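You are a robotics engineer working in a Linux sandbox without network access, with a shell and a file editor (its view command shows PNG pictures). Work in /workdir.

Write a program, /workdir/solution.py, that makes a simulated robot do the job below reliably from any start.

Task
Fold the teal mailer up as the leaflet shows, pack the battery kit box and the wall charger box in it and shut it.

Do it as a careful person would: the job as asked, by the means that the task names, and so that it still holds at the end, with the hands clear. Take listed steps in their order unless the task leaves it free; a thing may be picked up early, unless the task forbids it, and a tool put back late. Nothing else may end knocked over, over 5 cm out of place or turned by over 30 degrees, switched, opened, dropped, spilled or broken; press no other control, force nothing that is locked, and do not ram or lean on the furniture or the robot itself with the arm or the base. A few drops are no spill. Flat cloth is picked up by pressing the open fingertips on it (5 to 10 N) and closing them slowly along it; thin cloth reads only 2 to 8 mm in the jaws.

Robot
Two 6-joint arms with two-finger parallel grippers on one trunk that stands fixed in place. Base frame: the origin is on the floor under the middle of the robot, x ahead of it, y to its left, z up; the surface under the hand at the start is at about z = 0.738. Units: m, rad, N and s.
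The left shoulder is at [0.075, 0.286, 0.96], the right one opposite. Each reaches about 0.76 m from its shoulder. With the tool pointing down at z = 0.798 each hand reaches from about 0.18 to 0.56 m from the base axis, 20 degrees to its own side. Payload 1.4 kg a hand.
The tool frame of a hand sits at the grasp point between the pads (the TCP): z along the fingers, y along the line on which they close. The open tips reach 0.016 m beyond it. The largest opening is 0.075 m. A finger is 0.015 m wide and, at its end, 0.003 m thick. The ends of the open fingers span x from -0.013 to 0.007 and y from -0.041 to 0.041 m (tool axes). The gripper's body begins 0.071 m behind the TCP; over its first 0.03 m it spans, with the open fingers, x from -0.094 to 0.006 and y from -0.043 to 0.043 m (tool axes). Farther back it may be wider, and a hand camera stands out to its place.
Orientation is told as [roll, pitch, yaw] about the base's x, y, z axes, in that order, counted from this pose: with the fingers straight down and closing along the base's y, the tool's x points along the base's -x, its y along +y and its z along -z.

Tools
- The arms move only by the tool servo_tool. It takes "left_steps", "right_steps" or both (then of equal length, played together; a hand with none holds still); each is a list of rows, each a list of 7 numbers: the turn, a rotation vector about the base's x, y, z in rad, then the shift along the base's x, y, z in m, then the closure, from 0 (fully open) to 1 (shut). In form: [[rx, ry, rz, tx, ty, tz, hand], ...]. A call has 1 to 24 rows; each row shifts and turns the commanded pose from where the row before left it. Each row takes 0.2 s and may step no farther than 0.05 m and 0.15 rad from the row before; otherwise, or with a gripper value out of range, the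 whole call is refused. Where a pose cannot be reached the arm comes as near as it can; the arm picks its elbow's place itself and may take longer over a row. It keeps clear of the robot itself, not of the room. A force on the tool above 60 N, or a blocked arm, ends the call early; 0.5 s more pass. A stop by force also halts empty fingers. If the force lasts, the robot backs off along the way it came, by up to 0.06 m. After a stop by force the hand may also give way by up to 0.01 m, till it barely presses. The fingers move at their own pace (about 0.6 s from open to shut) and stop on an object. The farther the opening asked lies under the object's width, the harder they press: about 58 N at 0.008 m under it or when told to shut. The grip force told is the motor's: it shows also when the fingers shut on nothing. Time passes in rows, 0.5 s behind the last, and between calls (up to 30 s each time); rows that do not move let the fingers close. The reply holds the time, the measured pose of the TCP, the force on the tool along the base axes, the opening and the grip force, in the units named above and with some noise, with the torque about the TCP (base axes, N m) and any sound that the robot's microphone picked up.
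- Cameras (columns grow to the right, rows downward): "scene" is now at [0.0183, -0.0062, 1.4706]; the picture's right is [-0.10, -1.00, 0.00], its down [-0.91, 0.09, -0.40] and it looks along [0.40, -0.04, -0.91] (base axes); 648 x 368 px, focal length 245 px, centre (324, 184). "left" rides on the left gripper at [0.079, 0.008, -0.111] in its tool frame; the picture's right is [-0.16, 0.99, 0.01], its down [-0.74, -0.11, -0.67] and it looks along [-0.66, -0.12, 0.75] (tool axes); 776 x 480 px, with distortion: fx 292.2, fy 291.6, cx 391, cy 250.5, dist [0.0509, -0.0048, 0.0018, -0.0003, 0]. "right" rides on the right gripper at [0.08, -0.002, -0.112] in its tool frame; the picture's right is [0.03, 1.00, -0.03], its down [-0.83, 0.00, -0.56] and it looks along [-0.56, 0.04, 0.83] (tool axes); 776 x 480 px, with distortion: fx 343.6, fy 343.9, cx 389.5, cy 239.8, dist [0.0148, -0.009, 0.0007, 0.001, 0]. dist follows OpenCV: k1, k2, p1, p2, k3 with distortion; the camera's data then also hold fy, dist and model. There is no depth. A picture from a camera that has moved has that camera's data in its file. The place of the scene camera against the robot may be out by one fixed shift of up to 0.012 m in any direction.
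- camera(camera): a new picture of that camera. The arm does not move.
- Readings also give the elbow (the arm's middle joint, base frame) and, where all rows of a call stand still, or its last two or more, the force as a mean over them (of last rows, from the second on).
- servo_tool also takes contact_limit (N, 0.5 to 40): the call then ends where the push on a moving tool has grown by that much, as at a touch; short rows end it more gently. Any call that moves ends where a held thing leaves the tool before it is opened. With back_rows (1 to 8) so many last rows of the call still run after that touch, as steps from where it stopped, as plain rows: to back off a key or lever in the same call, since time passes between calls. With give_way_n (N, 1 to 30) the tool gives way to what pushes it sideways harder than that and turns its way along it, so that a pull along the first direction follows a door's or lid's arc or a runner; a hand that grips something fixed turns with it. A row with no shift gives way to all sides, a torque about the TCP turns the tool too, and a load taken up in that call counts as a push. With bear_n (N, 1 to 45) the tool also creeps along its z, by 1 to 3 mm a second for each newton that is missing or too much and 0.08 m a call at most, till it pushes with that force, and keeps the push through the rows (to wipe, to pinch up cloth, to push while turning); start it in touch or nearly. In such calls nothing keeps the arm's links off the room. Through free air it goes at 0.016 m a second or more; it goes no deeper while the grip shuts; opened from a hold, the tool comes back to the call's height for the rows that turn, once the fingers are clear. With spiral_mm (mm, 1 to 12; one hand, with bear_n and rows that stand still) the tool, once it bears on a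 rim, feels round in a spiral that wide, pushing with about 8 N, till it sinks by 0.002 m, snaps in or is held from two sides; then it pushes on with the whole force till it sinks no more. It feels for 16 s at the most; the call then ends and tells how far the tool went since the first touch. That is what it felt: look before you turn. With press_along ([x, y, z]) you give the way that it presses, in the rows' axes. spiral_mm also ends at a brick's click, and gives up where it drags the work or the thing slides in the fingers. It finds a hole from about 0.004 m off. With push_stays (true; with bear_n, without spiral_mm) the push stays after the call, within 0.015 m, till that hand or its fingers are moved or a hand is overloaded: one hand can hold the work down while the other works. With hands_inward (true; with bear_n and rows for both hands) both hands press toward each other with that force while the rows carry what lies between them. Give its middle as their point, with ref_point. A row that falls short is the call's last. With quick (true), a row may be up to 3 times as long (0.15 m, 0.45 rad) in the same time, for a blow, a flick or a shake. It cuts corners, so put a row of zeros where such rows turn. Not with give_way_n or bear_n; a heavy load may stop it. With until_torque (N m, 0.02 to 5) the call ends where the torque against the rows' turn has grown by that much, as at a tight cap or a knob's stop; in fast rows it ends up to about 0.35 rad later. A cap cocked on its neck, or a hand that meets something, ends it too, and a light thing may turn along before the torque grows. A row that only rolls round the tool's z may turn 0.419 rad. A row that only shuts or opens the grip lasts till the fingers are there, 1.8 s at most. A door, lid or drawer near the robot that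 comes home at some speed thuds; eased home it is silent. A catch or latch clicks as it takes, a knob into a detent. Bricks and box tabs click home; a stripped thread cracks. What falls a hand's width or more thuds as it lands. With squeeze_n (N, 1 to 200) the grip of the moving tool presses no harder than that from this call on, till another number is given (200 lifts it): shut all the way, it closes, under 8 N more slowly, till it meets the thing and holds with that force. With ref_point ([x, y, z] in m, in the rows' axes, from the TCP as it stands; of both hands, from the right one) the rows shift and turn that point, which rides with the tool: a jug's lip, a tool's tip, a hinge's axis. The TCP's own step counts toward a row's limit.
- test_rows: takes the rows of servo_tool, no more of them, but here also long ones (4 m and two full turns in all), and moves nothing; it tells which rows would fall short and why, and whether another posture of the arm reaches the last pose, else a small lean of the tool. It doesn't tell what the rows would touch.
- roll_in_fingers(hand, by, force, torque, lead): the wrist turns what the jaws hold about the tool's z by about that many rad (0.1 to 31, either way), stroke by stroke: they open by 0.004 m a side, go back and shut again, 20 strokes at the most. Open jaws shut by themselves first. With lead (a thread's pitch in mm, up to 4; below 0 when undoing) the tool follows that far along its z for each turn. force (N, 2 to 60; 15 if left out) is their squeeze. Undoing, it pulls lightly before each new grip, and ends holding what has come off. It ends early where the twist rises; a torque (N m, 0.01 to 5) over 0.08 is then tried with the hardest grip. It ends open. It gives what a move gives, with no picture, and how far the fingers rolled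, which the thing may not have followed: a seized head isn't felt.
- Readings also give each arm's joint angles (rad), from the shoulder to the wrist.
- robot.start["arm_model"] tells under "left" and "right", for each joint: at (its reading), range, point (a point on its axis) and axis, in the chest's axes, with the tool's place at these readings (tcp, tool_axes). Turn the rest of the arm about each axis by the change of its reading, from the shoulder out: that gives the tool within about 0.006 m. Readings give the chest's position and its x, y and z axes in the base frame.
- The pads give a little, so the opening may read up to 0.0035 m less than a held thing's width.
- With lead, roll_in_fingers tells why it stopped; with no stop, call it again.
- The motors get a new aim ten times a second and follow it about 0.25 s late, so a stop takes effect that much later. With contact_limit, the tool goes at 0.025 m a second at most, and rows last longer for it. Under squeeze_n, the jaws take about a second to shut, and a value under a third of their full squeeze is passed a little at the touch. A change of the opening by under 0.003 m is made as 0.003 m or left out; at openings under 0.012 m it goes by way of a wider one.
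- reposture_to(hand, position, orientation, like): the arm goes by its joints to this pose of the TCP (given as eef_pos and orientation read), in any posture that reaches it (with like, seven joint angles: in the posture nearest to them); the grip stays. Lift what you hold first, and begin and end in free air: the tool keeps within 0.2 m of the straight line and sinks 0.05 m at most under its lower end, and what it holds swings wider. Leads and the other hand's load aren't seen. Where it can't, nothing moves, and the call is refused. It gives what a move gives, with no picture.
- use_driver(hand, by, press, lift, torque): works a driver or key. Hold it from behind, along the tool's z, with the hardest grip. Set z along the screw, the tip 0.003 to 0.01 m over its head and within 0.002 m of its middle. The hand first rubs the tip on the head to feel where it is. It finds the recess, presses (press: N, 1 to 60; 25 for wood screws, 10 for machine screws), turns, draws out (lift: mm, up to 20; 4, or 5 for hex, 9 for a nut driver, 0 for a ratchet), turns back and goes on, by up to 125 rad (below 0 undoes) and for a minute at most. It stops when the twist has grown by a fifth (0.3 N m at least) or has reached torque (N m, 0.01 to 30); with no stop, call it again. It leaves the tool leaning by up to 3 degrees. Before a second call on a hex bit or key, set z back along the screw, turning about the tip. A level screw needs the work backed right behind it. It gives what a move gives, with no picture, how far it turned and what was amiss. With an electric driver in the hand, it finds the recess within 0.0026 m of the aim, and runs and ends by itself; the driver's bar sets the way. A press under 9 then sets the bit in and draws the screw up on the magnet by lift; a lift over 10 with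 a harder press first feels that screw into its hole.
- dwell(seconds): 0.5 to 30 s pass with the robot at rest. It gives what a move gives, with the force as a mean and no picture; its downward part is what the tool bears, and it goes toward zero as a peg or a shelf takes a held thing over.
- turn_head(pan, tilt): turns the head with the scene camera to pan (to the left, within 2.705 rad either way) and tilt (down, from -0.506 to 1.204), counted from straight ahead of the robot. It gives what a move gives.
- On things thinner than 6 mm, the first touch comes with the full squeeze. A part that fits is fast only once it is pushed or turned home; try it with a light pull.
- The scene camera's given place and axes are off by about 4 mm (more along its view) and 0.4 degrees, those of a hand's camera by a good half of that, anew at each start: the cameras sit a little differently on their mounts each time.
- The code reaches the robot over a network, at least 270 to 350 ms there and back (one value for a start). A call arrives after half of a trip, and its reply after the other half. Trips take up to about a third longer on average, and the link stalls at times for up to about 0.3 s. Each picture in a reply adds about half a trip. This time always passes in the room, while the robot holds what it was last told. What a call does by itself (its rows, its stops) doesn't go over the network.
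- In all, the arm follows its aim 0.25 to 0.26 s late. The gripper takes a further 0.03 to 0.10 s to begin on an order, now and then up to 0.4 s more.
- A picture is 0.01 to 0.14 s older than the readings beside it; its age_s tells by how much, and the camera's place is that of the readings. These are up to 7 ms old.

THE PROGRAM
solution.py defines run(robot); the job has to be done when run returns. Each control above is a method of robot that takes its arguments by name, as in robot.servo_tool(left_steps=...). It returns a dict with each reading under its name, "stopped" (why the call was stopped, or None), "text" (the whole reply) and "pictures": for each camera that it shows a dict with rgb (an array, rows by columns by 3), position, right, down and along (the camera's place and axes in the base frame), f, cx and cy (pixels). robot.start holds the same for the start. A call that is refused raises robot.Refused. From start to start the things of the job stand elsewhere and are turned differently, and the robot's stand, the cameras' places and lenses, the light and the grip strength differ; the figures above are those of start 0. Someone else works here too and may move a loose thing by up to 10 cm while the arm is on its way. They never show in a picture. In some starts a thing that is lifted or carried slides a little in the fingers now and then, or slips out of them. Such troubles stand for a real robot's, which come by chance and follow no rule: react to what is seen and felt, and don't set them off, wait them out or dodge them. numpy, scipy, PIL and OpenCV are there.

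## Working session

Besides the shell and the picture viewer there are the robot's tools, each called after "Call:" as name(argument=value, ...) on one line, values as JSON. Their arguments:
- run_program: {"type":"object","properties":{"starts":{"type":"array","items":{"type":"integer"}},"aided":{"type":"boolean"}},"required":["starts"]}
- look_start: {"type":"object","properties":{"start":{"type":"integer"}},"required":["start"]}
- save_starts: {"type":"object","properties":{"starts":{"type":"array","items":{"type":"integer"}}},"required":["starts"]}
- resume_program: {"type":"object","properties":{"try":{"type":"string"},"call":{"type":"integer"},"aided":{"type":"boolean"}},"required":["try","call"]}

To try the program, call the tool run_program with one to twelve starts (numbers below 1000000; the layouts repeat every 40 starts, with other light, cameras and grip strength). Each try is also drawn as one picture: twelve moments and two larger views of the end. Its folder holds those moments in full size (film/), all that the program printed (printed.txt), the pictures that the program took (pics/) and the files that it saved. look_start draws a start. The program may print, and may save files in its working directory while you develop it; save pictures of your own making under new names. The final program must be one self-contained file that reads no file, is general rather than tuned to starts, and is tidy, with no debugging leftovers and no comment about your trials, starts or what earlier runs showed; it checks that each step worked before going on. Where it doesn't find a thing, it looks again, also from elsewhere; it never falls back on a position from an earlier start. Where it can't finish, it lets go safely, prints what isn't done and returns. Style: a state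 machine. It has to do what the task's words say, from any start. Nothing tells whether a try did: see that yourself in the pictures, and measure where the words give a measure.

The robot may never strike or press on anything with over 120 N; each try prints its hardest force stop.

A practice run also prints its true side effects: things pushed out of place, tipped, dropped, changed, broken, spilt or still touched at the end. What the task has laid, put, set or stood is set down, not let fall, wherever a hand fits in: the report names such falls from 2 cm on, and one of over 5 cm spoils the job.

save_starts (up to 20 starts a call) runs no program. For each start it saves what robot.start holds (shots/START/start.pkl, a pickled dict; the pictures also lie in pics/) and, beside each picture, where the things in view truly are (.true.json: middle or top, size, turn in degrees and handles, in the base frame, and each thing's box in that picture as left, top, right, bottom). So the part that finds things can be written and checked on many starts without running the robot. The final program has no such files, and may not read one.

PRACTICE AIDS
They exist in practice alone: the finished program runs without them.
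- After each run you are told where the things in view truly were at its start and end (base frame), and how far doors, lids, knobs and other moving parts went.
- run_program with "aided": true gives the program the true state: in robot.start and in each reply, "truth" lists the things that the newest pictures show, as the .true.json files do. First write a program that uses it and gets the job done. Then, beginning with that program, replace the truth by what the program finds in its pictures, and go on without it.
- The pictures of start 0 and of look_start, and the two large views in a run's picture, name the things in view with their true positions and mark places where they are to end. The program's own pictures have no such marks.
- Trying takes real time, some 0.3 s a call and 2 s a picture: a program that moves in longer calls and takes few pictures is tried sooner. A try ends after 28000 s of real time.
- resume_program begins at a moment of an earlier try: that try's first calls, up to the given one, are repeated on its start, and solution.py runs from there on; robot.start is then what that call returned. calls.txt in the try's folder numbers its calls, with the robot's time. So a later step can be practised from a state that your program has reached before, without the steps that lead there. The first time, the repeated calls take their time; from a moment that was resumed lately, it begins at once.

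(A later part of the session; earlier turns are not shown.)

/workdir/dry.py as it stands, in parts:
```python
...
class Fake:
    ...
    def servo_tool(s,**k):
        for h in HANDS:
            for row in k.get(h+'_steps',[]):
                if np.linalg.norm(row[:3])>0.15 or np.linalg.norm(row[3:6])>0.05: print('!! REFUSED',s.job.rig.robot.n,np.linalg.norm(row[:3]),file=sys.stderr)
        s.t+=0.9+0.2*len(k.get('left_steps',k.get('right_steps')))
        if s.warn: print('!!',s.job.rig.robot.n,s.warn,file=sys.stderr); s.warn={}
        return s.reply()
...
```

```bash
cd /workdir && wc -l src/*.py && cat src/m_job.py
```

```text
   101 src/a_math.py
   271 src/b_arm.py
    76 src/c_vision.py
   168 src/d_blank.py
   280 src/e_rig.py
   166 src/f_track.py
    80 src/f_ucarton.py
    61 src/f_vtable.py
   181 src/g_plan.py
   537 src/h_folds.py
   135 src/i_room.py
   663 src/m_job.py
   113 src/z_dev.py
  2832 total


# ---------------------------------------------------------------- looking and handling

TABLE_ABOUT = 0.738


class Cramped(Trouble):
    """There is no room for a motion."""


class Moved(Trouble):
    """A thing no longer lies where it was seen."""


def hidden_creases(m):
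    """The creases that can hardly be seen under a side wall that is rolled over, or that the latched sides hold fast."""
    fast = ["front", "back", "left outer", "right outer"] if all(map(m.latched, HANDS)) else []
    return fast + [name for side in HANDS if m.angles[side + " outer"] > 30 for name in side_parts(side)[1 if m.rolled(side) else 3:]]


def doubts(m, changed=()):
    """How far the mailer may be off from what is known of it."""
    fast = [name for side in HANDS if m.latched(side) for name in (side + " outer", "front", "back")]
    fast += ["lid"] if m.angles["lid"] > 25 else []
    creases = [0.5 if name in hidden_creases(m) else 12 if name in changed else 1.5 if name in fast else 6 if m.angles[name] > 6 else 2
               for name in NAMES[1:]]
    return spread(0.008, 0.05, creases, tilt=0.1 if 3 < m.angles["back"] < 35 else 0.002)


def track_mailer(views, states):
    """Fit the mailer to pictures after a step that was to lead it through these states, and may have stopped short."""
    changed = [name for name in NAMES[1:] if np.ptp([state.angles[name] for state in states]) > 4]

    def best(guesses, *others):
        return max([*others, *(Sighting(views, guess, doubts(guess, changed)) for guess in guesses)],
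                   key=lambda seen: (max(seen.mailer.angles.values()) < 140, seen.score))

    def differ(a, b):
        return np.abs(a.stack - b.stack)[:, :3, :3].max() > 0.25 or np.abs(a.place - b.place)[:3, 3].max() > 0.015

    guesses = []
    for state in states[::-1]:
        rocked = [state.lying(), state.lying(state.angles["back"])] if 3 < state.angles["back"] < 70 else [state]
        guesses += [guess for guess in rocked if all(differ(guess, other) for other in guesses)]
    seen = best(guesses)
    for share, turn in ((0.5, 45), (0.35, 180)):
        if seen.share() < share:
            seen = best([search_mailer(views[-1], guess, turn) for guess in {states[0], states[-1]}], seen)
    for crease in NAMES[1:]:
        shares = [seen.share(name, unseen=crease not in changed) for name in NAMES if crease in (name, PANELS[name].parent)]
        if min(shares) < 0.4 and crease not in hidden_creases(seen.mailer):
            angle = seen.best_angle(crease)
            if abs(angle - seen.mailer.angles[crease]) > 7:
                seen = best([seen.mailer.bent({crease: angle})], seen)
    if max(state.angles["lid"] for state in states) > 25:
        lid, likeness = lid_angle(seen)
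        if likeness > 0.8:
            changed = ["flap"]
            return best([seen.mailer.bent({"lid": lid, "flap": flap, **wings}) for flap in (50, 70, 90, 105)
                         for wings in ({}, {side + " wing": 88 for side in HANDS})])
    return best([seen.mailer])


def pairs(m, motion, hold, hands=HANDS):
    return [{hand: partial(motion, m.lying()), OTHER[hand]: partial(hold, m)} for hand in hands]


def parts(paths, first, last):
    return {path.hand: path.stops[first:last] for path in paths}


class Worker:
    """Keeps track of the mailer and the boxes, and carries motions out."""

    def __init__(self, robot):
        self.rig = Rig(robot)
        self.arms = self.rig.arms
        self.planner = Planner(self.arms)
        self.things = self.planner.things
        self.mailer = None
        self.table = None
        self.calibrated_at = None
        self.handling = None
        self.holder = None
        self.passed = []
        self.latching = set()
        self.clicked = set()
        self.filled = False
        self.leeway = 0.005

    @property
    def cartons(self):
        return [self.things[name] for name in CARTONS if name in self.things]

    def best_fit(self, choices, tries):
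        """Paths for the choice of motions that fits the room best, and their lack of room."""
        fits = []
        for scatter in (0, 0.5, 0.7, 0.7)[:tries]:
            for motions in choices:
                fits.append(self.planner.fit(motions, scatter))
            paths, lack, _ = min(fits, key=lambda fit: fit[2])
            if lack < 0.004:
                break
        return paths, lack

    def plan(self, *choices, limit=0.016, tries=4):
        paths, lack = self.best_fit(choices, tries)
        if lack > limit:
            raise Cramped("there is no room for a motion")
        return paths

    def travel(self, goals, openings=None):
        """Bring the arms to these joint angles and openings, one after the other."""
        openings = dict.fromkeys(HANDS, 0.0) | (openings or {})

        def go(hand, q):
            arm = self.arms[hand]
            if np.allclose(q, arm.goal_q, atol=1e-3) and arm.opening == openings[hand]:
                return True
            room = self.planner.lacks(self.planner.bodies(hand, arm.goal_q, openings[hand]), self.mailer).max() < 0.002
            for opening in dict.fromkeys([openings[hand]] * int(room) + [arm.opening]):
                route = self.planner.route(hand, q, opening, self.mailer)
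                if route:
                    self.rig.open_to(hand, opening)
                    if not opening and not arm.cargo and arm.width > 0.0012:
                        raise Trouble("the fingers have caught something")
                    self.rig.swing({hand: route})
                    self.rig.open_to(hand, openings[hand])
                    return True
            return False

        waiting = [hand for hand, q in goals.items() if not go(hand, q)]
        if waiting and (waiting[1:] or len(goals) == 1) and not np.any(self.arms[OTHER[waiting[0]]].push):
            go(OTHER[waiting[0]], self.arms[OTHER[waiting[0]]].rest)
        if not all(go(hand, goals[hand]) for hand in waiting):
            raise Trouble("an arm finds no free way")

    def approach(self, paths):
        self.travel({path.hand: path.joints[0] for path in paths}, {path.hand: path.stops[0].opening for path in paths})

    def follow(self, path, first=1, last=None, holder=None):
        """Go along a part of a path; the holding hand braces against the push. Card that proves stiff is pushed harder."""
        stops = path.stops[first:last]
        cuts = [0] + [k + 1 for k, stop in enumerate(stops[:-1]) if stop.exact or stop.then] + [len(stops)]
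        for a, b in zip(cuts, cuts[1:]):
            moves, end = {path.hand: stops[a:b]}, stops[b - 1]
            if holder:
                held = holder.stops[-1]
                moves[holder.hand] = [replace(held, force=held.force - np.multiply(stop.force, [0.5, 0.5, 0]))
                                      for stop in stops[a:b]]
            self.passed += [stop.mailer for stop in stops[a:b]]
            self.rig.move(moves)
            if end.then:
                getattr(self.rig, end.then)(path.hand, end)
            elif end.exact and np.any(end.force):
                self.rig.press_on(path.hand)
                gain = np.linalg.norm(self.arms[path.hand].push) / np.linalg.norm(end.force)
                stops = [replace(stop, force=np.multiply(stop.force, gain)) for stop in stops]
            elif end.exact:
                self.rig.arrive(path.hand)

    def hold(self, holder):
        self.approach([holder])
        self.check_stayed()
        self.follow(holder)
        self.holder = holder.hand

    def let_go(self, holder):
        self.holder = None
        self.rig.move({holder.hand: holder.stops[-2::-1]})

    def withdraw(self):
        """Let go and draw each hand back along its fingers, as far as there is room."""
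        holder, self.holder = self.holder, None
        for hand in sorted(HANDS, key=lambda hand: hand == holder):
            self.rig.relax(None if hand == holder else holder)
            arm = self.arms[hand]
            ways = 0.3 * EZ - 0.8 * arm.goal[:3, 2], EZ + 0.1 * EX
            for back, way in product((0.11, 0.08, 0.05, 0.025), ways) if arm.tip[2, 3] < self.planner.table + 0.25 else ():
                stop = Stop(pose(back * way) @ arm.goal, arm.opening)
                q, miss = arm.solve(stop.pose, arm.goal_q)
                bodies, other = self.planner.bodies(hand, q, arm.opening), self.planner.bodies(OTHER[hand])
                if max(miss - 0.01, 0.015 - deck_gap(bodies[1]), self.planner.lack_between(bodies, other)) < 0.005:
                    self.rig.move({hand: [stop]})
                    break

    def find_blank(self):
        """Find the flat blank from the head; the level that it lies on tells how the head's camera sits."""
        for pan in (0.1, 0.5, -0.3):
            self.rig.call("turn_head", pan=pan, tilt=1.05)
            view = self.rig.look("scene")
            view.cov = np.diag(np.repeat([0.002, 0.007], 3) ** 2)
            seen = Sighting([view], search_mailer(view, Mailer(pose([0.4, 0.1, TABLE_ABOUT]))), spread(0.01, 0.05, 0.1, 0.01))
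            seen = Sighting([view], seen.mailer.lying(), spread(0.005, 0.02, 0.1, 0.01))
            if seen.share() > 0.55:
                self.rig.scene_fix = self.rig.scene_fix @ inv(view.pose) @ seen.cameras[0]
                view.pose = seen.cameras[0]
                self.mailer = Mailer(seen.mailer.lying().place)
                self.planner.table = self.mailer.place[2, 3] - HALF_CARD
                return view
        raise Trouble("the flat mailer is not to be seen")

    def calibrate(self):
        """Learn each arm's errors from how the flat blank looks in its camera."""
        for hand, arm in self.arms.items():
            for figures in SURVEY:
                paths, lack, _ = self.planner.fit({hand: partial(survey, self.mailer, *figures)})
                if lack > 0.005:
                    continue
                self.approach(paths)
                seen = Sighting([self.rig.look(hand)], self.mailer, spread(1e-5, 1e-5, 0.01, 1e-5, 1e-5))
                if seen.counts[0] > 50 and seen.share() > 0.55:
                    arm.calibrate(seen.cameras[0], seen.cov[-6:, -6:])
            self.travel({hand: arm.rest})
            if len(arm.sightings) < 4:
                raise Trouble("a hand's camera does not find the mailer")
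        self.calibrated_at = self.mailer.place

    def spot_cartons(self, views, sought=None):
        """Note where the boxes lie; gives the names of those that no view shows.

        Unless a box is sought, it only counts if it is seen clearly and near to where it was."""
        missing = []
        for name in CARTONS:
            known = name != sought and self.things.get(name)
            found = [(misfit, carton) for view in views
                     for misfit, carton in search_carton(view, name, self.mailer, self.planner.table)
                     if not known or (misfit < 0.25 and np.linalg.norm(gap(known.place, carton.place)[0]) < 0.16)]
            if found:
                self.things[name] = min(found, key=lambda pair: pair[0])[1]
            else:
                missing.append(name)
        return missing

    def seek(self, name):
        """Look for a box with the hands' cameras, first where it was last seen."""
        spots = [self.things[name].place[:2, 3]] if name in self.things else []
        for x, y in spots + [(x, y) for y in (-0.15, -0.4, 0.1, 0.4) for x in (0.35, 0.55)]:
            hand = "right" if y < 0.15 else "left"
            with suppress(Trouble):
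                self.approach(self.plan({hand: partial(look_at, self.mailer, np.array([x, y, self.planner.table]), 330, 70)}))
                if name not in self.spot_cartons([self.rig.look("scene"), self.rig.look(hand)], name):
                    self.handling = None
                    return
        raise Trouble(f"the {name} is not to be found")

    def see(self):
        """See how the mailer and the boxes are now."""
        views = [self.rig.look(name) for name in (*HANDS, "scene")]
        seen = track_mailer(views, [*self.passed, self.mailer])
        if seen.share() < 0.35:
            raise Trouble("the mailer does not look as it should")
        m = seen.mailer.lying(seen.mailer.tilt * (seen.mailer.tilt > 2))
        self.clicked |= self.latching if self.rig.clicks else set()
        for side in filter(m.rolled, HANDS):
            m = m.bent(dict(zip(side_parts(side), [90] * 5 if side in self.clicked else [88, 50, 105, 90, 90])))
        self.clicked = set(filter(m.latched, HANDS))
        if self.clicked:
            upright = 86 + 2 * len(self.clicked)
            m = m.bent({"front": upright, "back": upright, "lid": m.angles["lid"] + m.angles["back"] - upright})
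        self.mailer = Mailer(pose((self.planner.table + HALF_CARD - m.hinge[2]) * EZ) @ m.place, m.angles)
        if not self.filled:
            self.spot_cartons(views[::-1])

    def observe(self, expected=None):
        """Step back and look."""
        self.passed.insert(0, self.mailer)
        self.mailer = expected or self.mailer
        self.approach(self.plan({hand: partial(watch, self.mailer) for hand in HANDS}, limit=0.05))
        for hand in HANDS:
            self.rig.fix_aim(hand)
        self.see()
        self.passed = []

    def check_stayed(self):
        """Make sure that nobody has moved the mailer while the arms were on their way."""
        seen = Sighting([self.rig.look("scene")], self.mailer, doubts(self.mailer))
        shift, turn = gap(self.mailer.place, seen.mailer.place)
        if len(seen.fits) > 25 and (seen.share() < 0.35 or max(np.linalg.norm(shift), abs(turn[2]) / 8) > self.leeway):
            self.leeway += 0.003
            raise Moved("the mailer has been moved")

    def begin(self, *choices):
        paths = self.plan(*choices)
        self.approach(paths[::-1])
        self.check_stayed()
        return paths

    def fold(self, motion, hold, hands=HANDS):
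        """One of these hands makes the motion while the other holds the mailer."""
        work, holder = self.plan(*pairs(self.mailer, motion, hold, hands))
        self.hold(holder)
        self.mailer = holder.stops[-1].mailer
        self.approach([work])
        self.rig.clicks, self.latching = 0, {work.hand} if motion is fold_side else set()
        held = sum(stop.held for stop in work.stops)
        try:
            self.follow(work, last=held, holder=holder)
        finally:
            if motion is fold_side:
                self.passed.append(self.mailer.bent(dict(zip(side_parts(work.hand), SPRUNG_SIDE))))
            if motion is tuck_flap:
                self.passed.append(self.mailer.bent(MISSED_TUCK))
        self.let_go(holder)
< truncated lines 321-361 >
... break
            self.things[name] = found = found.facing(guess.heading)
            if np.linalg.norm((spot_of(found) - spot_of(guess))[:2]) < 0.012 and np.cos(found.heading - guess.heading) > 0.98:
                return self.plan({hand: partial(motion, found)}, tries=1)[0]
        raise Moved(f"the {name} has been moved")

    def fits(self, hand, carton, goal, packing):
        return self.planner.fit({hand: partial(shift_carton, self.mailer, goal, packing, carton)})[1] < 0.006

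    def grips(self, hand, carton, packing=False):
        """The box, turned each way that the hand can take it."""
        away = unit(carton.place[:2, 3] - SHOULDER[hand])
        return [end for end in map(carton.facing, (carton.heading, carton.heading + np.pi))
                if end.place[:2, 0] @ away > -0.3 and self.fits(hand, end, end.place, packing)]

    def beside(self, carton):
        return taken(self.mailer, [other for other in self.cartons if other is not carton])

    def carry(self, name, goals_for):
        """Carry a box to the first that suits of a hand's goals; a box that can't be gripped is drawn nearer instead."""
        carton, gripped = self.things[name], False
        distance = {hand: np.linalg.norm(carton.place[:2, 3] - SHOULDER[hand]) for hand in HANDS}
        for hand in sorted(HANDS, key=lambda hand: distance[hand] + 0.1 * SIDE[hand]):
            if stretch(hand, spot_of(carton)[None])[0] > 0.11:
                continue
            self.travel({OTHER[hand]: self.arms[OTHER[hand]].rest})
            ends = self.grips(hand, carton)
            gripped |= bool(ends)
            for goal in goals_for(hand) if ends else ():
                packing = self.mailer.contains(goal[:3, 3])
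                for end in ends:
                    if self.fits(hand, end, goal, packing):
                        self.handling, self.things[name] = name, end
                        self.move_carton(hand, name, partial(shift_carton, self.mailer, goal, packing))
                        return self.seek(name)
        hand = min(HANDS, key=distance.get)
        if gripped and distance[hand] < 0.45:
            raise Cramped(f"the {name} can't be carried to its place")
        self.travel({OTHER[hand]: self.arms[OTHER[hand]].rest})
        motion, goal = draw_carton, nearer_spot(carton, hand, self.table, self.beside(carton))
        if carton.place[0, 3] < 0.26:
            motion, goal = nudge_carton, pose((0.28 - carton.place[0, 3]) * EX) @ carton.place
        self.handling = name
        self.follow(self.reach_carton(hand, name, partial(motion, self.mailer, goal)))
        self.things[name] = replace(carton, place=goal)
        return self.seek(name)

    def move_carton(self, hand, name, motion):
        rig, arm = self.rig, self.arms[hand]
        path = self.reach_carton(hand, name, motion)
        over, _, around, above, there = path.stops
        self.follow(path, last=3)
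        rig.open_to(hand, 0, squeeze_n=7)
        carton = self.things[name]
        if abs(arm.width - carton.size[1]) > 0.008:
            raise Trouble(f"the fingers have missed the {name}")
        arm.cargo = replace(self.things.pop(name), place=inv(around.pose) @ carton.place)
        try:
            rig.move({hand: [replace(over, opening=0)]})
            self.travel({hand: path.joints[3]})
            rig.settle([hand])
            self.check_stayed()
        except Trouble:
            if abs(arm.width - carton.size[1]) < 0.008:
                self.travel({hand: path.joints[0]})
                self.set_down(hand, around, over)
            raise
        else:
            self.set_down(hand, there, above)
        finally:
            if arm.cargo:
                self.things[name], arm.cargo = replace(carton, place=pose([*arm.tip[:2, 3], self.table.z])), None

    def set_down(self, hand, there, above):
        rig, arm = self.rig, self.arms[hand]
        rig.move({hand: [there.shifted(0.012 * EZ, opening=0, exact=False)]})
        rig.settle([hand])
        rig.move({hand: [there.shifted(-0.001 * EZ, opening=0, speed=0.03)]})
        carton, arm.cargo = arm.cargo, None
        self.things[carton.name] = replace(carton, place=there.pose @ carton.place)
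        rig.open_to(hand, there.opening, squeeze_n=200)
        rig.move({hand: [above]})


# ---------------------------------------------------------------- the job

class Stuck(Exception):
    """A step has been tried too often."""


class Job(Worker):
    """A state machine. Each state checks its step against what was last seen and names the next state;
    after anything is done to the mailer, the checks begin again from the first."""

    def __init__(self, robot):
        super().__init__(robot)
        self.tries = Counter()
        self.state = "survey"

    def count(self, step, most=6):
        self.tries[step] += 1
        if self.tries[step] > most:
            raise Stuck(f"{step} did not work")

    def attempt(self, motion, hold, side=None):
        self.count(f"{side or ''} {motion.__name__}".strip().replace("_", " "))
        with self.needing_room():
            self.fold(motion, hold, [side] if side else HANDS)
        return "clear"

    @contextmanager
    def needing_room(self):
        """A step that finds no room gets the mailer moved elsewhere."""
        self.tries["sliding the mailer"] = 0
        try:
            yield
        except Cramped:
            self.shun_spot(10)
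            raise

    def shun_spot(self, weight):
        self.table.snags[self.mailer.flat][tuple(spot_of(self.mailer))] += weight

    def choose_spot(self):
        """The best spot for the mailer; while it is flat, the first folds are planned there beforehand."""
        m, snags = self.mailer.lying(), self.table.snags[True]
        while (spot := tuple(best_spot(m, self.table))) not in snags and m.flat and len(snags) < 20:
            boxes, there = {name: self.things.pop(name) for name in CARTONS}, Mailer(m.place).at(*spot)
            lack = max(self.best_fit(choices, 1)[1] for choices in (pairs(there, lift_front, hold_back_middle),
                                                                    pairs(there.tipped(8), raise_front, hold_back)))
            snags[spot] = np.clip((lack - 0.005) / 0.002, 0, 4) ** 2
            self.things.update(boxes)
        return np.array(spot)

    def packing_goals(self, carton, side, hand):
        """The box's place in the mailer or, if the hand can't take it at the slant for that, places where it can."""
        if self.grips(hand, carton, True):
            return [self.mailer.place @ pose([0.002, side * (0.06 - carton.size[1] / 2), HALF_CARD])]
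        spots = parking_spots(carton, hand, self.table, taken(self.mailer, []) - 0.08, self.beside(carton))
        return (spot for spot in spots if self.grips(hand, replace(carton, place=spot), True))

    def survey(self):
        self.count("finding the things")
        self.rig.swing({hand: [arm.rest] for hand, arm in self.arms.items()})
        view = self.find_blank()
        missing = self.spot_cartons([view])
        self.calibrate()
        for name in missing:
            self.seek(name)
        self.table = self.things["surroundings"] = Table(view, self.mailer, self.cartons)
        return "clear"

    def clear(self):
        """Put the boxes out of the way of the folding."""
        if all(map(self.mailer.latched, HANDS)):
            return "finish" if self.mailer.closed else "place"
        zone = working_zone(self.mailer, self.table, self.choose_spot())
        for carton in sorted(self.cartons, key=lambda carton: carton.place[0, 3]):
            spots = partial(parking_spots, carton, table=self.table, zone=zone, others=self.beside(carton))
            now, best = crowding(carton, [spot_of(carton), spot_of(replace(carton, place=spots("right")[0]))], zone)
            step = f"moving the {carton.name} aside"
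            if now > best + (0.04 if self.tries[step] else 0.005) and self.tries[step] < 6:
                self.count(step)
                self.carry(carton.name, spots)
                return "clear"
        return "place"

    def place(self):
        """Slide the mailer to where both hands can work on it."""
        m = self.mailer.lying()
        spot = self.choose_spot()
        now, best = awkwardness(m, self.table, np.array([spot_of(m), spot]))
        slides, off = self.tries["sliding the mailer"], np.linalg.norm((spot - spot_of(m)) * [1, 0.6, 0.15])
        fragile = self.mailer.tilt > 10 or m.tucked or (self.filled and m.angles["lid"] > 25 and not self.tries["tuck flap"])
        if now > best + 2 + slides ** 2 and off > 0.008 + 0.003 * slides and slides < 5 and not fragile:
            self.count("sliding the mailer")
            self.slide_mailer(spot)
            return "clear"
        if max(m.angles.values()) < 4 and np.linalg.norm(gap(self.calibrated_at, m.place)[0]) > 0.08:
            self.travel({hand: arm.rest for hand, arm in self.arms.items()})
            self.mailer = Mailer(m.place)
            self.calibrate()
        return "walls"

    def walls(self):
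        angles = self.mailer.angles
        if angles["back"] < 3 and angles["front"] < 25:
            side = "left" if self.mailer.heading < 0 else "right"
            bent = [side for side in (side, OTHER[side]) if angles[side + " front ear"] > 6]
            if not bent and 2 * self.tries["lift front"] > self.tries[side + " lift ear"]:
                return self.attempt(lift_ear, hold_inside, side)
            return self.attempt(lift_front, hold_back_middle, *bent[:1])
        if self.mailer.flat:
            self.attempt(raise_front, hold_back)
            # A lid that has not come up was caught under the leaflet's edge.
            self.table.margin += 0.012 * (self.mailer.angles["back"] < 12 and self.mailer.angles["front"] > 25)
            return "clear"
        if self.mailer.tilt > 4:
            self.count("laying the base flat")
            self.flatten()
            return "clear"
        if angles["back"] < 35:
            return self.attempt(raise_back, hold_base)
        for wall, motion, hold in (("back", crease_back, hold_side), ("front", crease_front, hold_side)):
            if angles[wall] < 86 - 4 * self.tries["crease " + wall] and max(angles[f"{side} {wall} ear"] for side in HANDS) < 45:
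                return self.attempt(motion, hold)
        return "ears"

    def ears(self):
        for side in HANDS:
            for ear, motion in ((" back ear", crease_back_ear), (" front ear", twist_front_ear)):
                if self.mailer.angles[side + ear] < 66 and self.mailer.angles[side + " outer"] < 20:
                    return self.attempt(motion, hold_side, side)
        return "sides"

    def sides(self):
        m = self.mailer
        tries = {side: self.tries[side + " fold side"] for side in HANDS if not m.latched(side)}
        if len(tries) == 1 and m.angles["lid"] > 3 + 2 * sum(self.tries[side + " lean lid"] for side in HANDS):
            return self.attempt(lean_lid, hold_wall, *tries)
        for side in tries:
            outer, top, inner = (m.angles[name] for name in side_parts(side)[:3])
            edge = m.point(side + " inner", 0, SIDE[side] * 250)[2] - m.place[2, 3]
            if edge < 0.015 + 0.003 * (tries[side] - self.tries[side + " lift side"] // 2) and outer < 30:
                return self.attempt(lift_side, hold_inside, side)
            if outer < 32 and top + inner > 60:
                return self.attempt(pull_side, hold_inside, side)
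        for side in tries:
            for wall, motion in (("front", stand_front), ("back", stand_back)):
                if len(tries) == 2 and m.angles[wall] < 80 and self.tries["stand " + wall] <= tries[side]:
                    return self.attempt(motion, hold_inside)
            return self.attempt(fold_side, hold_inside, side)
        return "flaps" if self.filled else "pack"

    def pack(self):
        m = self.mailer
        near, far = sorted(self.cartons, key=lambda carton: np.linalg.norm(gap(carton.place, m.place)[0]))
        for carton, other in ((near, far), (far, near)):
            if not m.contains(carton.points(FLANKS)):
                self.count(f"packing the {carton.name}", 8)
                mine, others = (apply(inv(m.place), box.place[:3, 3])[1] for box in (carton, other))
                side = np.sign(mine * (not m.contains(other.place[:3, 3])) - others)
                with self.needing_room():
                    self.carry(carton.name, partial(self.packing_goals, carton, side))
                return "clear"
        self.filled = True
        for carton in self.cartons:
            del self.things[carton.name]
        return "flaps"

    def flaps(self):
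        angles = self.mailer.angles
        if angles["lid"] < 25:
            for side in HANDS:
                if angles[side + " wing"] < 38:
                    return self.attempt(twist_wing, hold_wall, side)
            if angles["flap"] < 36:
                return self.attempt(twist_flap, hold_wall)
        return "shut"

    def shut(self):
        m = self.mailer
        if m.angles["lid"] < 25:
            self.count("leading the wings in")
            paths = self.begin({hand: partial(lead_wings, m) for hand in HANDS})
            self.passed += [stop.mailer for stop in paths[0].stops]
            self.rig.move(parts(paths, 1, 2))
            self.rig.settle(HANDS)
            self.rig.move(parts(paths, 2, None))
            self.observe(paths[0].stops[-1].mailer.bent({"lid": 45}))
            return "clear"
        if m.tucked:
            self.count("pressing the lid shut")
            path, = self.begin(*({hand: partial(press_lid, m)} for hand in HANDS))
            self.follow(path)
            self.observe(path.stops[-1].mailer)
            return "clear"
        return self.attempt(lift_lid if m.angles["lid"] > 58 else tuck_flap, hold_rim)

    def recover(self):
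        """Let go, step back and look again."""
        self.count("recovering", 24)
        self.withdraw()
        if not self.table:
            return "survey"
        with suppress(Trouble):
            self.see()
        self.observe()
        if self.handling:
            self.seek(self.handling)
        return "clear"

    def finish(self):
        self.travel({hand: arm.rest for hand, arm in self.arms.items()})
        return "done"

    def give_up(self):
        with suppress(Trouble):
            self.withdraw()
            if self.mailer:
                self.finish()
        return "done"

    def step(self):
        try:
            self.state = getattr(self, self.state)()
        except Stuck as why:
            print(f"Not done: {why}, so the mailer is not folded, packed and shut.")
            self.state = "give_up"
        except Trouble as why:
            print(f"In state {self.state}: {why}")
            self.state = "recover"


def run(robot):
    job = Job(robot)
    while job.state != "done":
        job.step()
```

```bash
cd /workdir && cat src/e_rig.py
```

```text
# ---------------------------------------------------------------- the robot as a whole

class Trouble(Exception):
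    """A step did not work out."""


def attitude(heading, tilt=0.0, roll=0.0):
    """A hand's turn, in degrees: its body lies towards the heading from its tips; tilt swings the tips that way."""
    return rotv(heading * DEG * EZ) @ rotv(roll * DEG * EX) @ rotv(-tilt * DEG * EY) @ TOOL_DOWN


@dataclass
class Stop:
    """A pose of the fingertips on a path, the opening (mm) and push (N) there, and what the mailer does then.

    The fingers may touch and clasp what is named. The push acts at a point told from the fingertips."""
    pose: np.ndarray
    opening: float = 0.0
    force: tuple = (0.0, 0.0, 0.0)
    mailer: Mailer = None
    touch: tuple = ()
    clasp: tuple = ()
    speed: float = 0.08
    pause: int = 0
    exact: bool = False
    then: str = None
    held: bool = True
    trimmed: bool = True
    at: tuple = (0.0, 0.0, 0.0)

    def shifted(self, by, **changes):
        return replace(self, pose=pose(by) @ self.pose, **changes)

    def rows_from(self, last):
        shift, turn = gap(last.pose, self.pose)
        return 1 + int(max(np.linalg.norm(shift) / (0.2 * self.speed), np.linalg.norm(turn) / min(0.1, 1.5 * self.speed),
                           np.linalg.norm(np.subtract(self.force, last.force)) / min(4, 80 * self.speed),
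                           abs(self.opening - last.opening) / 8 * (self.speed < 0.07)))


class Rig:
    """Moves the fingertips to true poses and takes pictures."""

    def __init__(self, robot):
        self.robot = robot
        self.arms = {hand: Arm(robot.start, hand) for hand in HANDS}
        self.scene_fix = np.eye(4)
        self.clicks = 0

    def call(self, name, **arguments):
        try:
            reply = getattr(self.robot, name)(**arguments)
        except self.robot.Refused as refusal:
            raise Trouble(f"a call was refused: {refusal}") from refusal
        for arm in self.arms.values():
            arm.take(reply)
        return self.listen(reply)

    def listen(self, reply):
        self.clicks += sum(line.count("click") for line in reply["text"].split("\n") if line.startswith("heard"))
        return reply

    def look(self, name):
        view = View(name, self.listen(self.robot.camera(camera=name))["pictures"][name])
        if name == "scene":
            view.pose = view.pose @ self.scene_fix
        else:
            arm = self.arms[name]
            arm.q = arm.solve_read(view.pose @ inv(arm.mount), arm.q)
            view.pose = arm.true_camera(arm.q, arm.way)
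            doubt = np.interp(len(arm.sightings), [0, 1, 5, 7], [6, 3.5, 2.5, 1])
            view.cov = np.diag(np.repeat([0.003, 0.012], 3) * doubt) ** 2
        for hand, arm in self.arms.items():
            balls = arm.balls(arm.q, arm.width / MM)
            view.hide(np.vstack([balls[:2 * len(FINGER) + 25], balls[-6:]]) if hand == name else balls)
        return view

    def send(self, aims, **options):
        """Send one call's worth of aims. Gives how many are done, and why the call was cut short if it was."""
        rows, passed, ends = {hand: [] for hand in aims}, {hand: [] for hand in aims}, [0]
        count = len(next(iter(aims.values())))
        for k in range(int(np.ceil(count / np.ceil(count / 22)))):
            gaps = {hand: gap(self.arms[hand].aim, aims[hand][k][0]) for hand in aims}
            pieces = 1 + int(max(max(np.linalg.norm(shift) / 0.048, np.linalg.norm(turn) / 0.145)
                                 for shift, turn in gaps.values()))
            if k and ends[-1] + pieces > 24:
                break
            ends.append(ends[-1] + pieces)
            for hand, (shift, turn) in gaps.items():
                arm, (aim, opening) = self.arms[hand], aims[hand][k]
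                rows[hand] += [np.r_[turn / pieces, shift / pieces, np.clip(1 - opening / WIDE, 0, 1)].tolist()] * pieces
                passed[hand] += [blend(arm.aim, aim, (piece + 1) / pieces) for piece in range(pieces)]
                arm.aim = aim
        reply = self.call("servo_tool", **{hand + "_steps": rows[hand] for hand in aims}, **options)
        why = reply["stopped"] or next((line for line in reply["text"].split("\n") if "out of reach" in line), None)
        if not why:
            return len(ends) - 1, None
        row = re.search(r"row (\d+)", why)
        row = np.clip(int(row[1]) if row else 1, 1, ends[-1])
        for hand, arm in self.arms.items():
            if reply["stopped"] or hand + " hand out of reach" in reply["text"]:
                arm.aim, arm.aim_known = read_pose(reply, hand), False
            elif hand in aims:
                arm.aim, arm.aim_known = passed[hand][row - 1], False
        return int(np.searchsorted(ends, row)) - 1, why

    def play(self, aims, **options):
        """Go through lists of aims. Card that slips from the fingers, or a row a little short, is no reason to stop."""
        hitches, carrying = 0, any(self.arms[hand].cargo for hand in aims)
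        while any(aims.values()):
            done, why = self.send(aims, **options)
            if why:
                hitches += 1
                short = re.search(r"short by ([\d.]+) m", why)
                done += hitches * bool(short)
                if hitches > 8 or not (float(short[1]) < 0.05 if short else "left the tool" in why and not carrying):
                    raise Trouble(why)
            aims = {hand: rest[done:] for hand, rest in aims.items()}

    def fix_aim(self, hand):
        """After a call that was cut short, tell the robot the hand's aim anew."""
        arm = self.arms[hand]
        turn = Rotation.from_matrix(arm.aim[:3, :3] @ TOOL_DOWN).as_euler("xyz")
        if arm.aim_known and np.linalg.norm(gap(arm.tip, arm.goal)[0]) < 0.01:
            return
        with suppress(Trouble):
            self.call("reposture_to", hand=hand, position=arm.aim[:3, 3].tolist(), orientation=turn.tolist(),
                      like=np.insert(arm.aim_q, 2, 0).tolist())
            arm.aim_known = True

    def move(self, paths, **options):
        """Lead the fingertips along straight lines through stops; the hands pass their k-th stops together."""
        arms = {hand: self.arms[hand] for hand in paths}
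        last = {hand: Stop(arm.goal, arm.opening, arm.push) for hand, arm in arms.items()}
        rows, first = {hand: [] for hand in paths}, {hand: arm.opening for hand, arm in arms.items()}
        for stops in zip(*paths.values()):
            stops = dict(zip(paths, stops))
            count = max(stops[hand].rows_from(last[hand]) for hand in paths)
            for hand, arm in arms.items():
                a, b = last[hand], stops[hand]
                arm.push_at = b.at
                for u in np.arange(1, count + 1) / count:
                    arm.push = (1 - u) * np.asarray(a.force) + u * np.asarray(b.force)
                    arm.opening = (1 - u) * a.opening + u * b.opening
                    arm.trim *= 1 if b.trimmed else 0.75
                    rows[hand].append(arm.row_to(arm.solve(blend(a.pose, b.pose, u), arm.goal_q)[0]))
                rows[hand] += [arm.row_to(arm.goal_q)] * max(stop.pause for stop in stops.values())
            last = stops
        if any(opening != first[hand] for hand in paths for _, opening in rows[hand]):
            # The fingers answer about a row sooner than the arm.
            for hand in paths:
                aims, openings = zip(*rows[hand])
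                rows[hand] = list(zip(aims + aims[-1:], (first[hand],) + openings))
        self.play(rows, **options)

    def settle(self, hands, within=0.0012, tries=3):
        """Trim the aims until the fingertips rest where they should."""
        for _ in range(tries):
            rows = {}
            for hand in hands:
                arm = self.arms[hand]
                if np.linalg.norm(gap(arm.tip, arm.goal)[0]) > within:
                    goal = arm.goal_q
                    short = goal - arm.q
                    arm.trim += 0.8 * short * (short * arm.way > 0)
                    arm.trim += 0.5 * short * (short * arm.way <= 0)
                    arm.goal_q = goal - short * (np.abs(short) > 0.002)
                    rows[hand] = [arm.row_to(goal)]
            if not rows:
                return
            self.play(rows)

    def arrive(self, hand):
        self.settle([hand], tries=1)
        shift = gap(self.arms[hand].tip, self.arms[hand].goal)[0]
        if np.linalg.norm(shift) > 0.009 and self.arms[hand].force @ unit(shift) < -4:
            raise Trouble("something is in the way of the fingers")
        self.settle([hand], tries=2)

    def steady(self, hand, stop):
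        self.settle([hand], 0.002)

    def skim(self, hand, stop):
        """Ease the fingertips off the table if they have met it sooner than reckoned."""
        arm = self.arms[hand]
        rise = gap(arm.goal, arm.tip)[0][2]
        if rise > 0.0035:
            arm.trim += arm.solve(pose(rise * EZ) @ arm.goal, arm.goal_q)[0] - arm.goal_q

    def check_hold(self, hand, stop):
        if np.linalg.norm(gap(self.arms[hand].tip, stop.pose)[0]) > 0.022:
            raise Trouble("the finger has slipped off the card")

    def check_pinch(self, hand, stop):
        if self.arms[hand].width < 0.0008:
            raise Trouble("the fingers have missed the card")

    def press_on(self, hand, within=0.0012, tries=5):
        """Push harder until the fingertips have got as far as they should against what resists them."""
        arm = self.arms[hand]
        way = unit(arm.push)
        for _ in range(tries):
            short = gap(arm.tip, arm.goal)[0] @ way
            if short < within:
                return
            stiffness = 1 / (way @ arm.compliance() @ way)
            self.move({hand: [Stop(arm.goal, arm.opening, arm.push + min(3.0, 0.3 + stiffness * short) * way)]})

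    def slide(self, paths):
        """Drag what the hands hold along these stops, and pull harder at the end until it has come all the way."""
        arms = {hand: self.arms[hand] for hand in paths}
        offsets = {hand: gap(arm.tip, arm.goal)[0] for hand, arm in arms.items()}
        self.move(paths)
        for _ in range(4):
            shorts = {hand: (gap(arm.tip, arm.goal)[0] - offsets[hand]) * [1, 1, 0] for hand, arm in arms.items()}
            if max(map(np.linalg.norm, shorts.values())) < 0.004:
                return
            self.move({hand: [Stop(arm.goal, arm.opening, arm.push + np.clip(200 * shorts[hand], -1.5, 1.5), pause=1)]
                       for hand, arm in arms.items()})

    def ratchet(self, hand, stop):
        """Squeeze again and again until the doubled wall is as thin as it should be."""
        arm, stop = self.arms[hand], replace(stop, speed=0.08)
        for _ in range(8):
            if arm.width > 0.0105:
                self.move({hand: [replace(stop, opening=arm.width / MM + 7, pause=1), stop]})
        if arm.width < 0.005:
            raise Trouble("the side wall has slipped from the fingers")

    def press_home(self, hand, stop):
        """Until both tabs click: squeeze the wall's foot over its slots, hold it there lightly while pressing harder, and let go."""
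        arm, across, push = self.arms[hand], stop.pose[:3, 1], np.linalg.norm(stop.force)
        most = min(62, push * 0.275 / np.abs(arm.lead(arm.goal_q, stop.force, stop.at)).max())
        for force in (46, 49, 51, 52):
            if self.clicks >= 2:
                return
            push = min(push + np.clip(force - np.linalg.norm(arm.force), -4, 8), most)
            eased = replace(stop, pose=arm.goal, pause=0)
            self.move({hand: [eased, replace(eased, opening=0, pause=1)]})
            shift, turn = gap(stop.pose, arm.tip)
            square = pose(stop.pose[:3, 3] + across * (shift @ across), rotv(turn - across * (turn @ across)) @ stop.pose[:3, :3])
            pressed = replace(stop, pose=square, force=push * unit(stop.force))
            self.move({hand: [replace(pressed, opening=0, pause=12)]}, squeeze_n=2)
            self.move({hand: [pressed]})
            self.play({hand: [(arm.aim, arm.opening)]}, squeeze_n=200)

    def relax(self, holder=None):
        """Let the arms rest where they are and open the fingers; only a hand that holds the mailer down goes on doing so."""
        for hand, arm in self.arms.items():
            arm.push, arm.trim, arm.goal_q = -10.0 * (hand == holder) * EZ, np.zeros(6), arm.q
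            if not arm.cargo and arm.width > 0.001 and hand != holder:
                arm.opening = np.clip(arm.width / MM + 12, 44, WIDE)
        self.play({hand: [arm.row_to(arm.q)] * 3 for hand, arm in self.arms.items()}, squeeze_n=200)

    def open_to(self, hand, opening, **options):
        if opening != self.arms[hand].opening:
            self.arms[hand].opening = opening
            self.play({hand: [(self.arms[hand].aim, opening)]}, **options)

    def swing(self, routes):
        """Go by the joints through these lists of joint angles, all hands in the same time."""
        ways, lengths = {}, {}
        for hand, route in routes.items():
            arm = self.arms[hand]
            knots = [arm.goal_q, *route]
            ways[hand] = np.vstack([knots[0]] + [np.linspace(a, b, 9)[1:] for a, b in zip(knots, knots[1:])])
            poses = [arm.chain(q)[0] for q in ways[hand]]
            lengths[hand] = np.cumsum([0] + [max(np.linalg.norm(shift) / 0.04, np.linalg.norm(turn) / 0.13, 1e-6)
                                             for shift, turn in map(gap, poses, poses[1:])])
        sizes = np.r_[0.3, np.ones(int(max(length[-1] for length in lengths.values()))), 0.5, 0.2, 0.06]
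        rows = {}
        for hand, length in lengths.items():
            arm, rows[hand] = self.arms[hand], []
            for u in np.cumsum(sizes) / sizes.sum() * length[-1]:
                arm.trim *= 0.7
                rows[hand].append(arm.row_to(np.array([np.interp(u, length, joint) for joint in ways[hand].T])))
        self.play(rows)
        for hand in routes:
            self.arms[hand].learn_lag()
```

```bash
cd /workdir && sed -n 318,364p src/m_job.py; grep -n "def take" -A16 src/b_arm.py; grep -n "def shift_carton" -A22 src/*.py; cat solution.py | head -60
```

```text
        m = self.mailer.lying()
        move = spot - spot_of(m)
        way = sliding_way(m, self.table, spot_of(m) + move / max(1, abs(move[2]) / (50 * DEG)))
        if m.angles["lid"] > 25 and self.filled:
            holds = [dict.fromkeys(HANDS, hold_rim)]
        elif any(map(m.latched, HANDS)):
            holds = [{hand: hold_wall} for hand in filter(m.latched, HANDS)]
        elif m.angles["front"] > 25:
            holds = [{hand: hold_front} for hand in HANDS]
        else:
            holds = [dict.fromkeys(HANDS, partial(hold_corner, diagonal)) for diagonal in (1, -1)]
        paths = self.begin(*({hand: partial(drag, hold, way) for hand, hold in choice.items()} for choice in holds))
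        self.passed += way
        self.rig.move(parts(paths, 1, 2))
        self.rig.settle([path.hand for path in paths], 0.002, 2)
        self.rig.move(parts(paths, 2, 4))
        self.rig.slide(parts(paths, 4, -4))
        self.rig.move(parts(paths, -4, None))
        self.observe(way[-1])

    def reach_carton(self, hand, name, motion):
        """Bring the hand over a box and look at it from there; gives the path for where the box truly lies."""
        for _ in range(3):
            guess = self.things[name]
            path, = self.plan({hand: partial(motion, guess)}, tries=1)
            self.approach([path])
            found, misfit = fit_carton(self.rig.look(hand), guess, self.mailer)
            if misfit > 0.55:
                break
            self.things[name] = found = found.facing(guess.heading)
            if np.linalg.norm((spot_of(found) - spot_of(guess))[:2]) < 0.012 and np.cos(found.heading - guess.heading) > 0.98:
                return self.plan({hand: partial(motion, found)}, tries=1)[0]
        raise Moved(f"the {name} has been moved")

    def fits(self, hand, carton, goal, packing):
        return self.planner.fit({hand: partial(shift_carton, self.mailer, goal, packing, carton)})[1] < 0.006

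    def grips(self, hand, carton, packing=False):
        """The box, turned each way that the hand can take it."""
        away = unit(carton.place[:2, 3] - SHOULDER[hand])
        return [end for end in map(carton.facing, (carton.heading, carton.heading + np.pi))
                if end.place[:2, 0] @ away > -0.3 and self.fits(hand, end, end.place, packing)]

    def beside(self, carton):
        return taken(self.mailer, [other for other in self.cartons if other is not carton])

    def carry(self, name, goals_for):
105:    def take(self, reply):
106-        rough = np.array(reply[self.hand + "_joint angles"])[JOINTS]
107-        tcp, jac = self.jacobian(rough)
108-        shift, turn = gap(tcp, read_pose(reply, self.hand))
109-        weight = np.r_[np.full(3, 1 / 0.0001), np.full(3, 1 / 0.0005)]
110-        rows = np.vstack([jac * weight[:, None], np.eye(6) / 0.001])
111-        self.q = rough + np.linalg.lstsq(rows, np.r_[np.r_[shift, turn] * weight, np.zeros(6)], rcond=None)[0]
112-        self.force = np.array(reply.get(self.hand + "_mean force", reply[self.hand + "_force"]))
113-        self.width = reply[self.hand + "_width"]
114-
115-    def chain(self, q):
116-        rot, shift = np.eye(3), np.zeros(3)
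117-        points, axes = np.zeros((6, 3)), np.zeros((6, 3))
118-        for j in range(6):
119-            points[j], axes[j] = rot @ self.points[j] + shift, rot @ self.axes[j]
120-            rot = rot @ rotv(self.axes[j] * (q[j] - self.q0[j]))
121-            shift = points[j] - rot @ self.points[j]
src/h_folds.py:504:def shift_carton(m, goal, packing, carton, pick, hand):
src/h_folds.py-505-    """Go down beside a box, and later down to its goal. The hand heads along their x; to pack, it leans back from the lid."""
src/h_folds.py-506-    tilt, height = pick(33, 7) if packing else pick(15, 40), 0.09 if m.contains(goal[:3, 3]) else 0.035
src/h_folds.py-507-    low = max(0.005 + 0.005 * np.sin(abs(tilt) * DEG), carton.size[2] - 0.017)
src/h_folds.py-508-    hold = pose([0.006 * np.tan(tilt * DEG) - 0.003, 0, low], attitude(0, tilt))
src/h_folds.py-509-    around = Stop(carton.place @ hold, WIDE, mailer=m, touch=(carton.name, "table"), speed=0.06)
src/h_folds.py-510-    there = replace(around, pose=goal @ hold, opening=carton.size[1] / MM + 8, touch=(*CARTONS, *NAMES, "table"))
src/h_folds.py-511-    return [around.shifted(0.05 * EZ), around.shifted(0.032 * EZ, exact=True), replace(around, exact=True),
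src/h_folds.py-512-            there.shifted(height * EZ), there]
src/h_folds.py-513-
src/h_folds.py-514-
src/h_folds.py-515-def nudge_carton(m, goal, carton, pick, hand):
src/h_folds.py-516-    """With shut fingers, push a box that lies too near the robot's deck for a grip away from it."""
src/h_folds.py-517-    way = unit(goal[:3, 3] - carton.place[:3, 3])
src/h_folds.py-518-    behind = 0.008 * EZ - way / (2 * np.abs(way @ carton.place[:3, :3]) / (carton.size + 0.016)).max()
src/h_folds.py-519-    turn = attitude(-SIDE[hand] * pick(80, 60), pick(15, 30), -SIDE[hand] * pick(25, 25))
src/h_folds.py-520-    first, last = (Stop(pose(place[:3, 3] + behind, turn), mailer=m, touch=(carton.name, "table"), speed=0.05)
src/h_folds.py-521-                   for place in (pose(-0.008 * way) @ carton.place, goal))
src/h_folds.py-522-    return [first.shifted(0.06 * EZ + 0.02 * way), first.shifted(0.028 * EZ, exact=True), first, last,
src/h_folds.py-523-            last.shifted(-0.006 * way), last.shifted(0.06 * EZ)]
src/h_folds.py-524-
src/h_folds.py-525-
src/h_folds.py-526-def draw_carton(m, goal, carton, pick, hand):
def run(robot):
    def go(*ws,**k):
        r=robot.servo_tool(right_steps=[[0]*6+[1-w/75] for w in ws],**k); print('%g:%.1f/%.0f%s'%(ws[-1],r['right_width']*1000,r['right_finger_force'],'CRACK'*('crack' in r['text'])),end=' '); return r
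    go(52,squeeze_n=7)
    for w in (46,45,44.5,44,43.5,43,42.5,42):
        go(w+4,w+4,w+4,w,w,w)
    print()
    for k in range(4):
        go(47); go(42.5); go(0); go(0,0,0)
    print()
    for k in range(12):
        go(75); go(0)
```

```bash
cd /workdir && cat > solution.py <<'EOF'
def run(robot):
    def go(*ws,**k):
        r=robot.servo_tool(right_steps=[[0]*6+[1-w/75] for w in ws],**k); print('%g:%.1f/%.1f%s'%(ws[-1],r['right_width']*1000,r['right_finger_force'],'CRACK'*('crack' in r['text'])),end=' '); return r
    go(56,squeeze_n=200)
    for w in (50,49,48,47,46,45.5,45,44.5,44,43.5,43,42.5,42):
        go(w+4,w+4,w,w)
    print()
    for w in (46,45,44,43,42,42,42,41.5,41):
        go(w+4,w+4,w,w)
    print()
    go(41,41,41)
    go(41,41,41,squeeze_n=8)
    go(41,41,41)
    go(41,41,41)
    go(55)
    for w in (46,45,44,43,42):
        go(w+4,w+4,w,w,squeeze_n=200)
    print()
    for w in (41,40.5,40,39.5,39,38.5,38):
        go(w+4,w+4,w,w)
EOF
```

```text
(no output)
```

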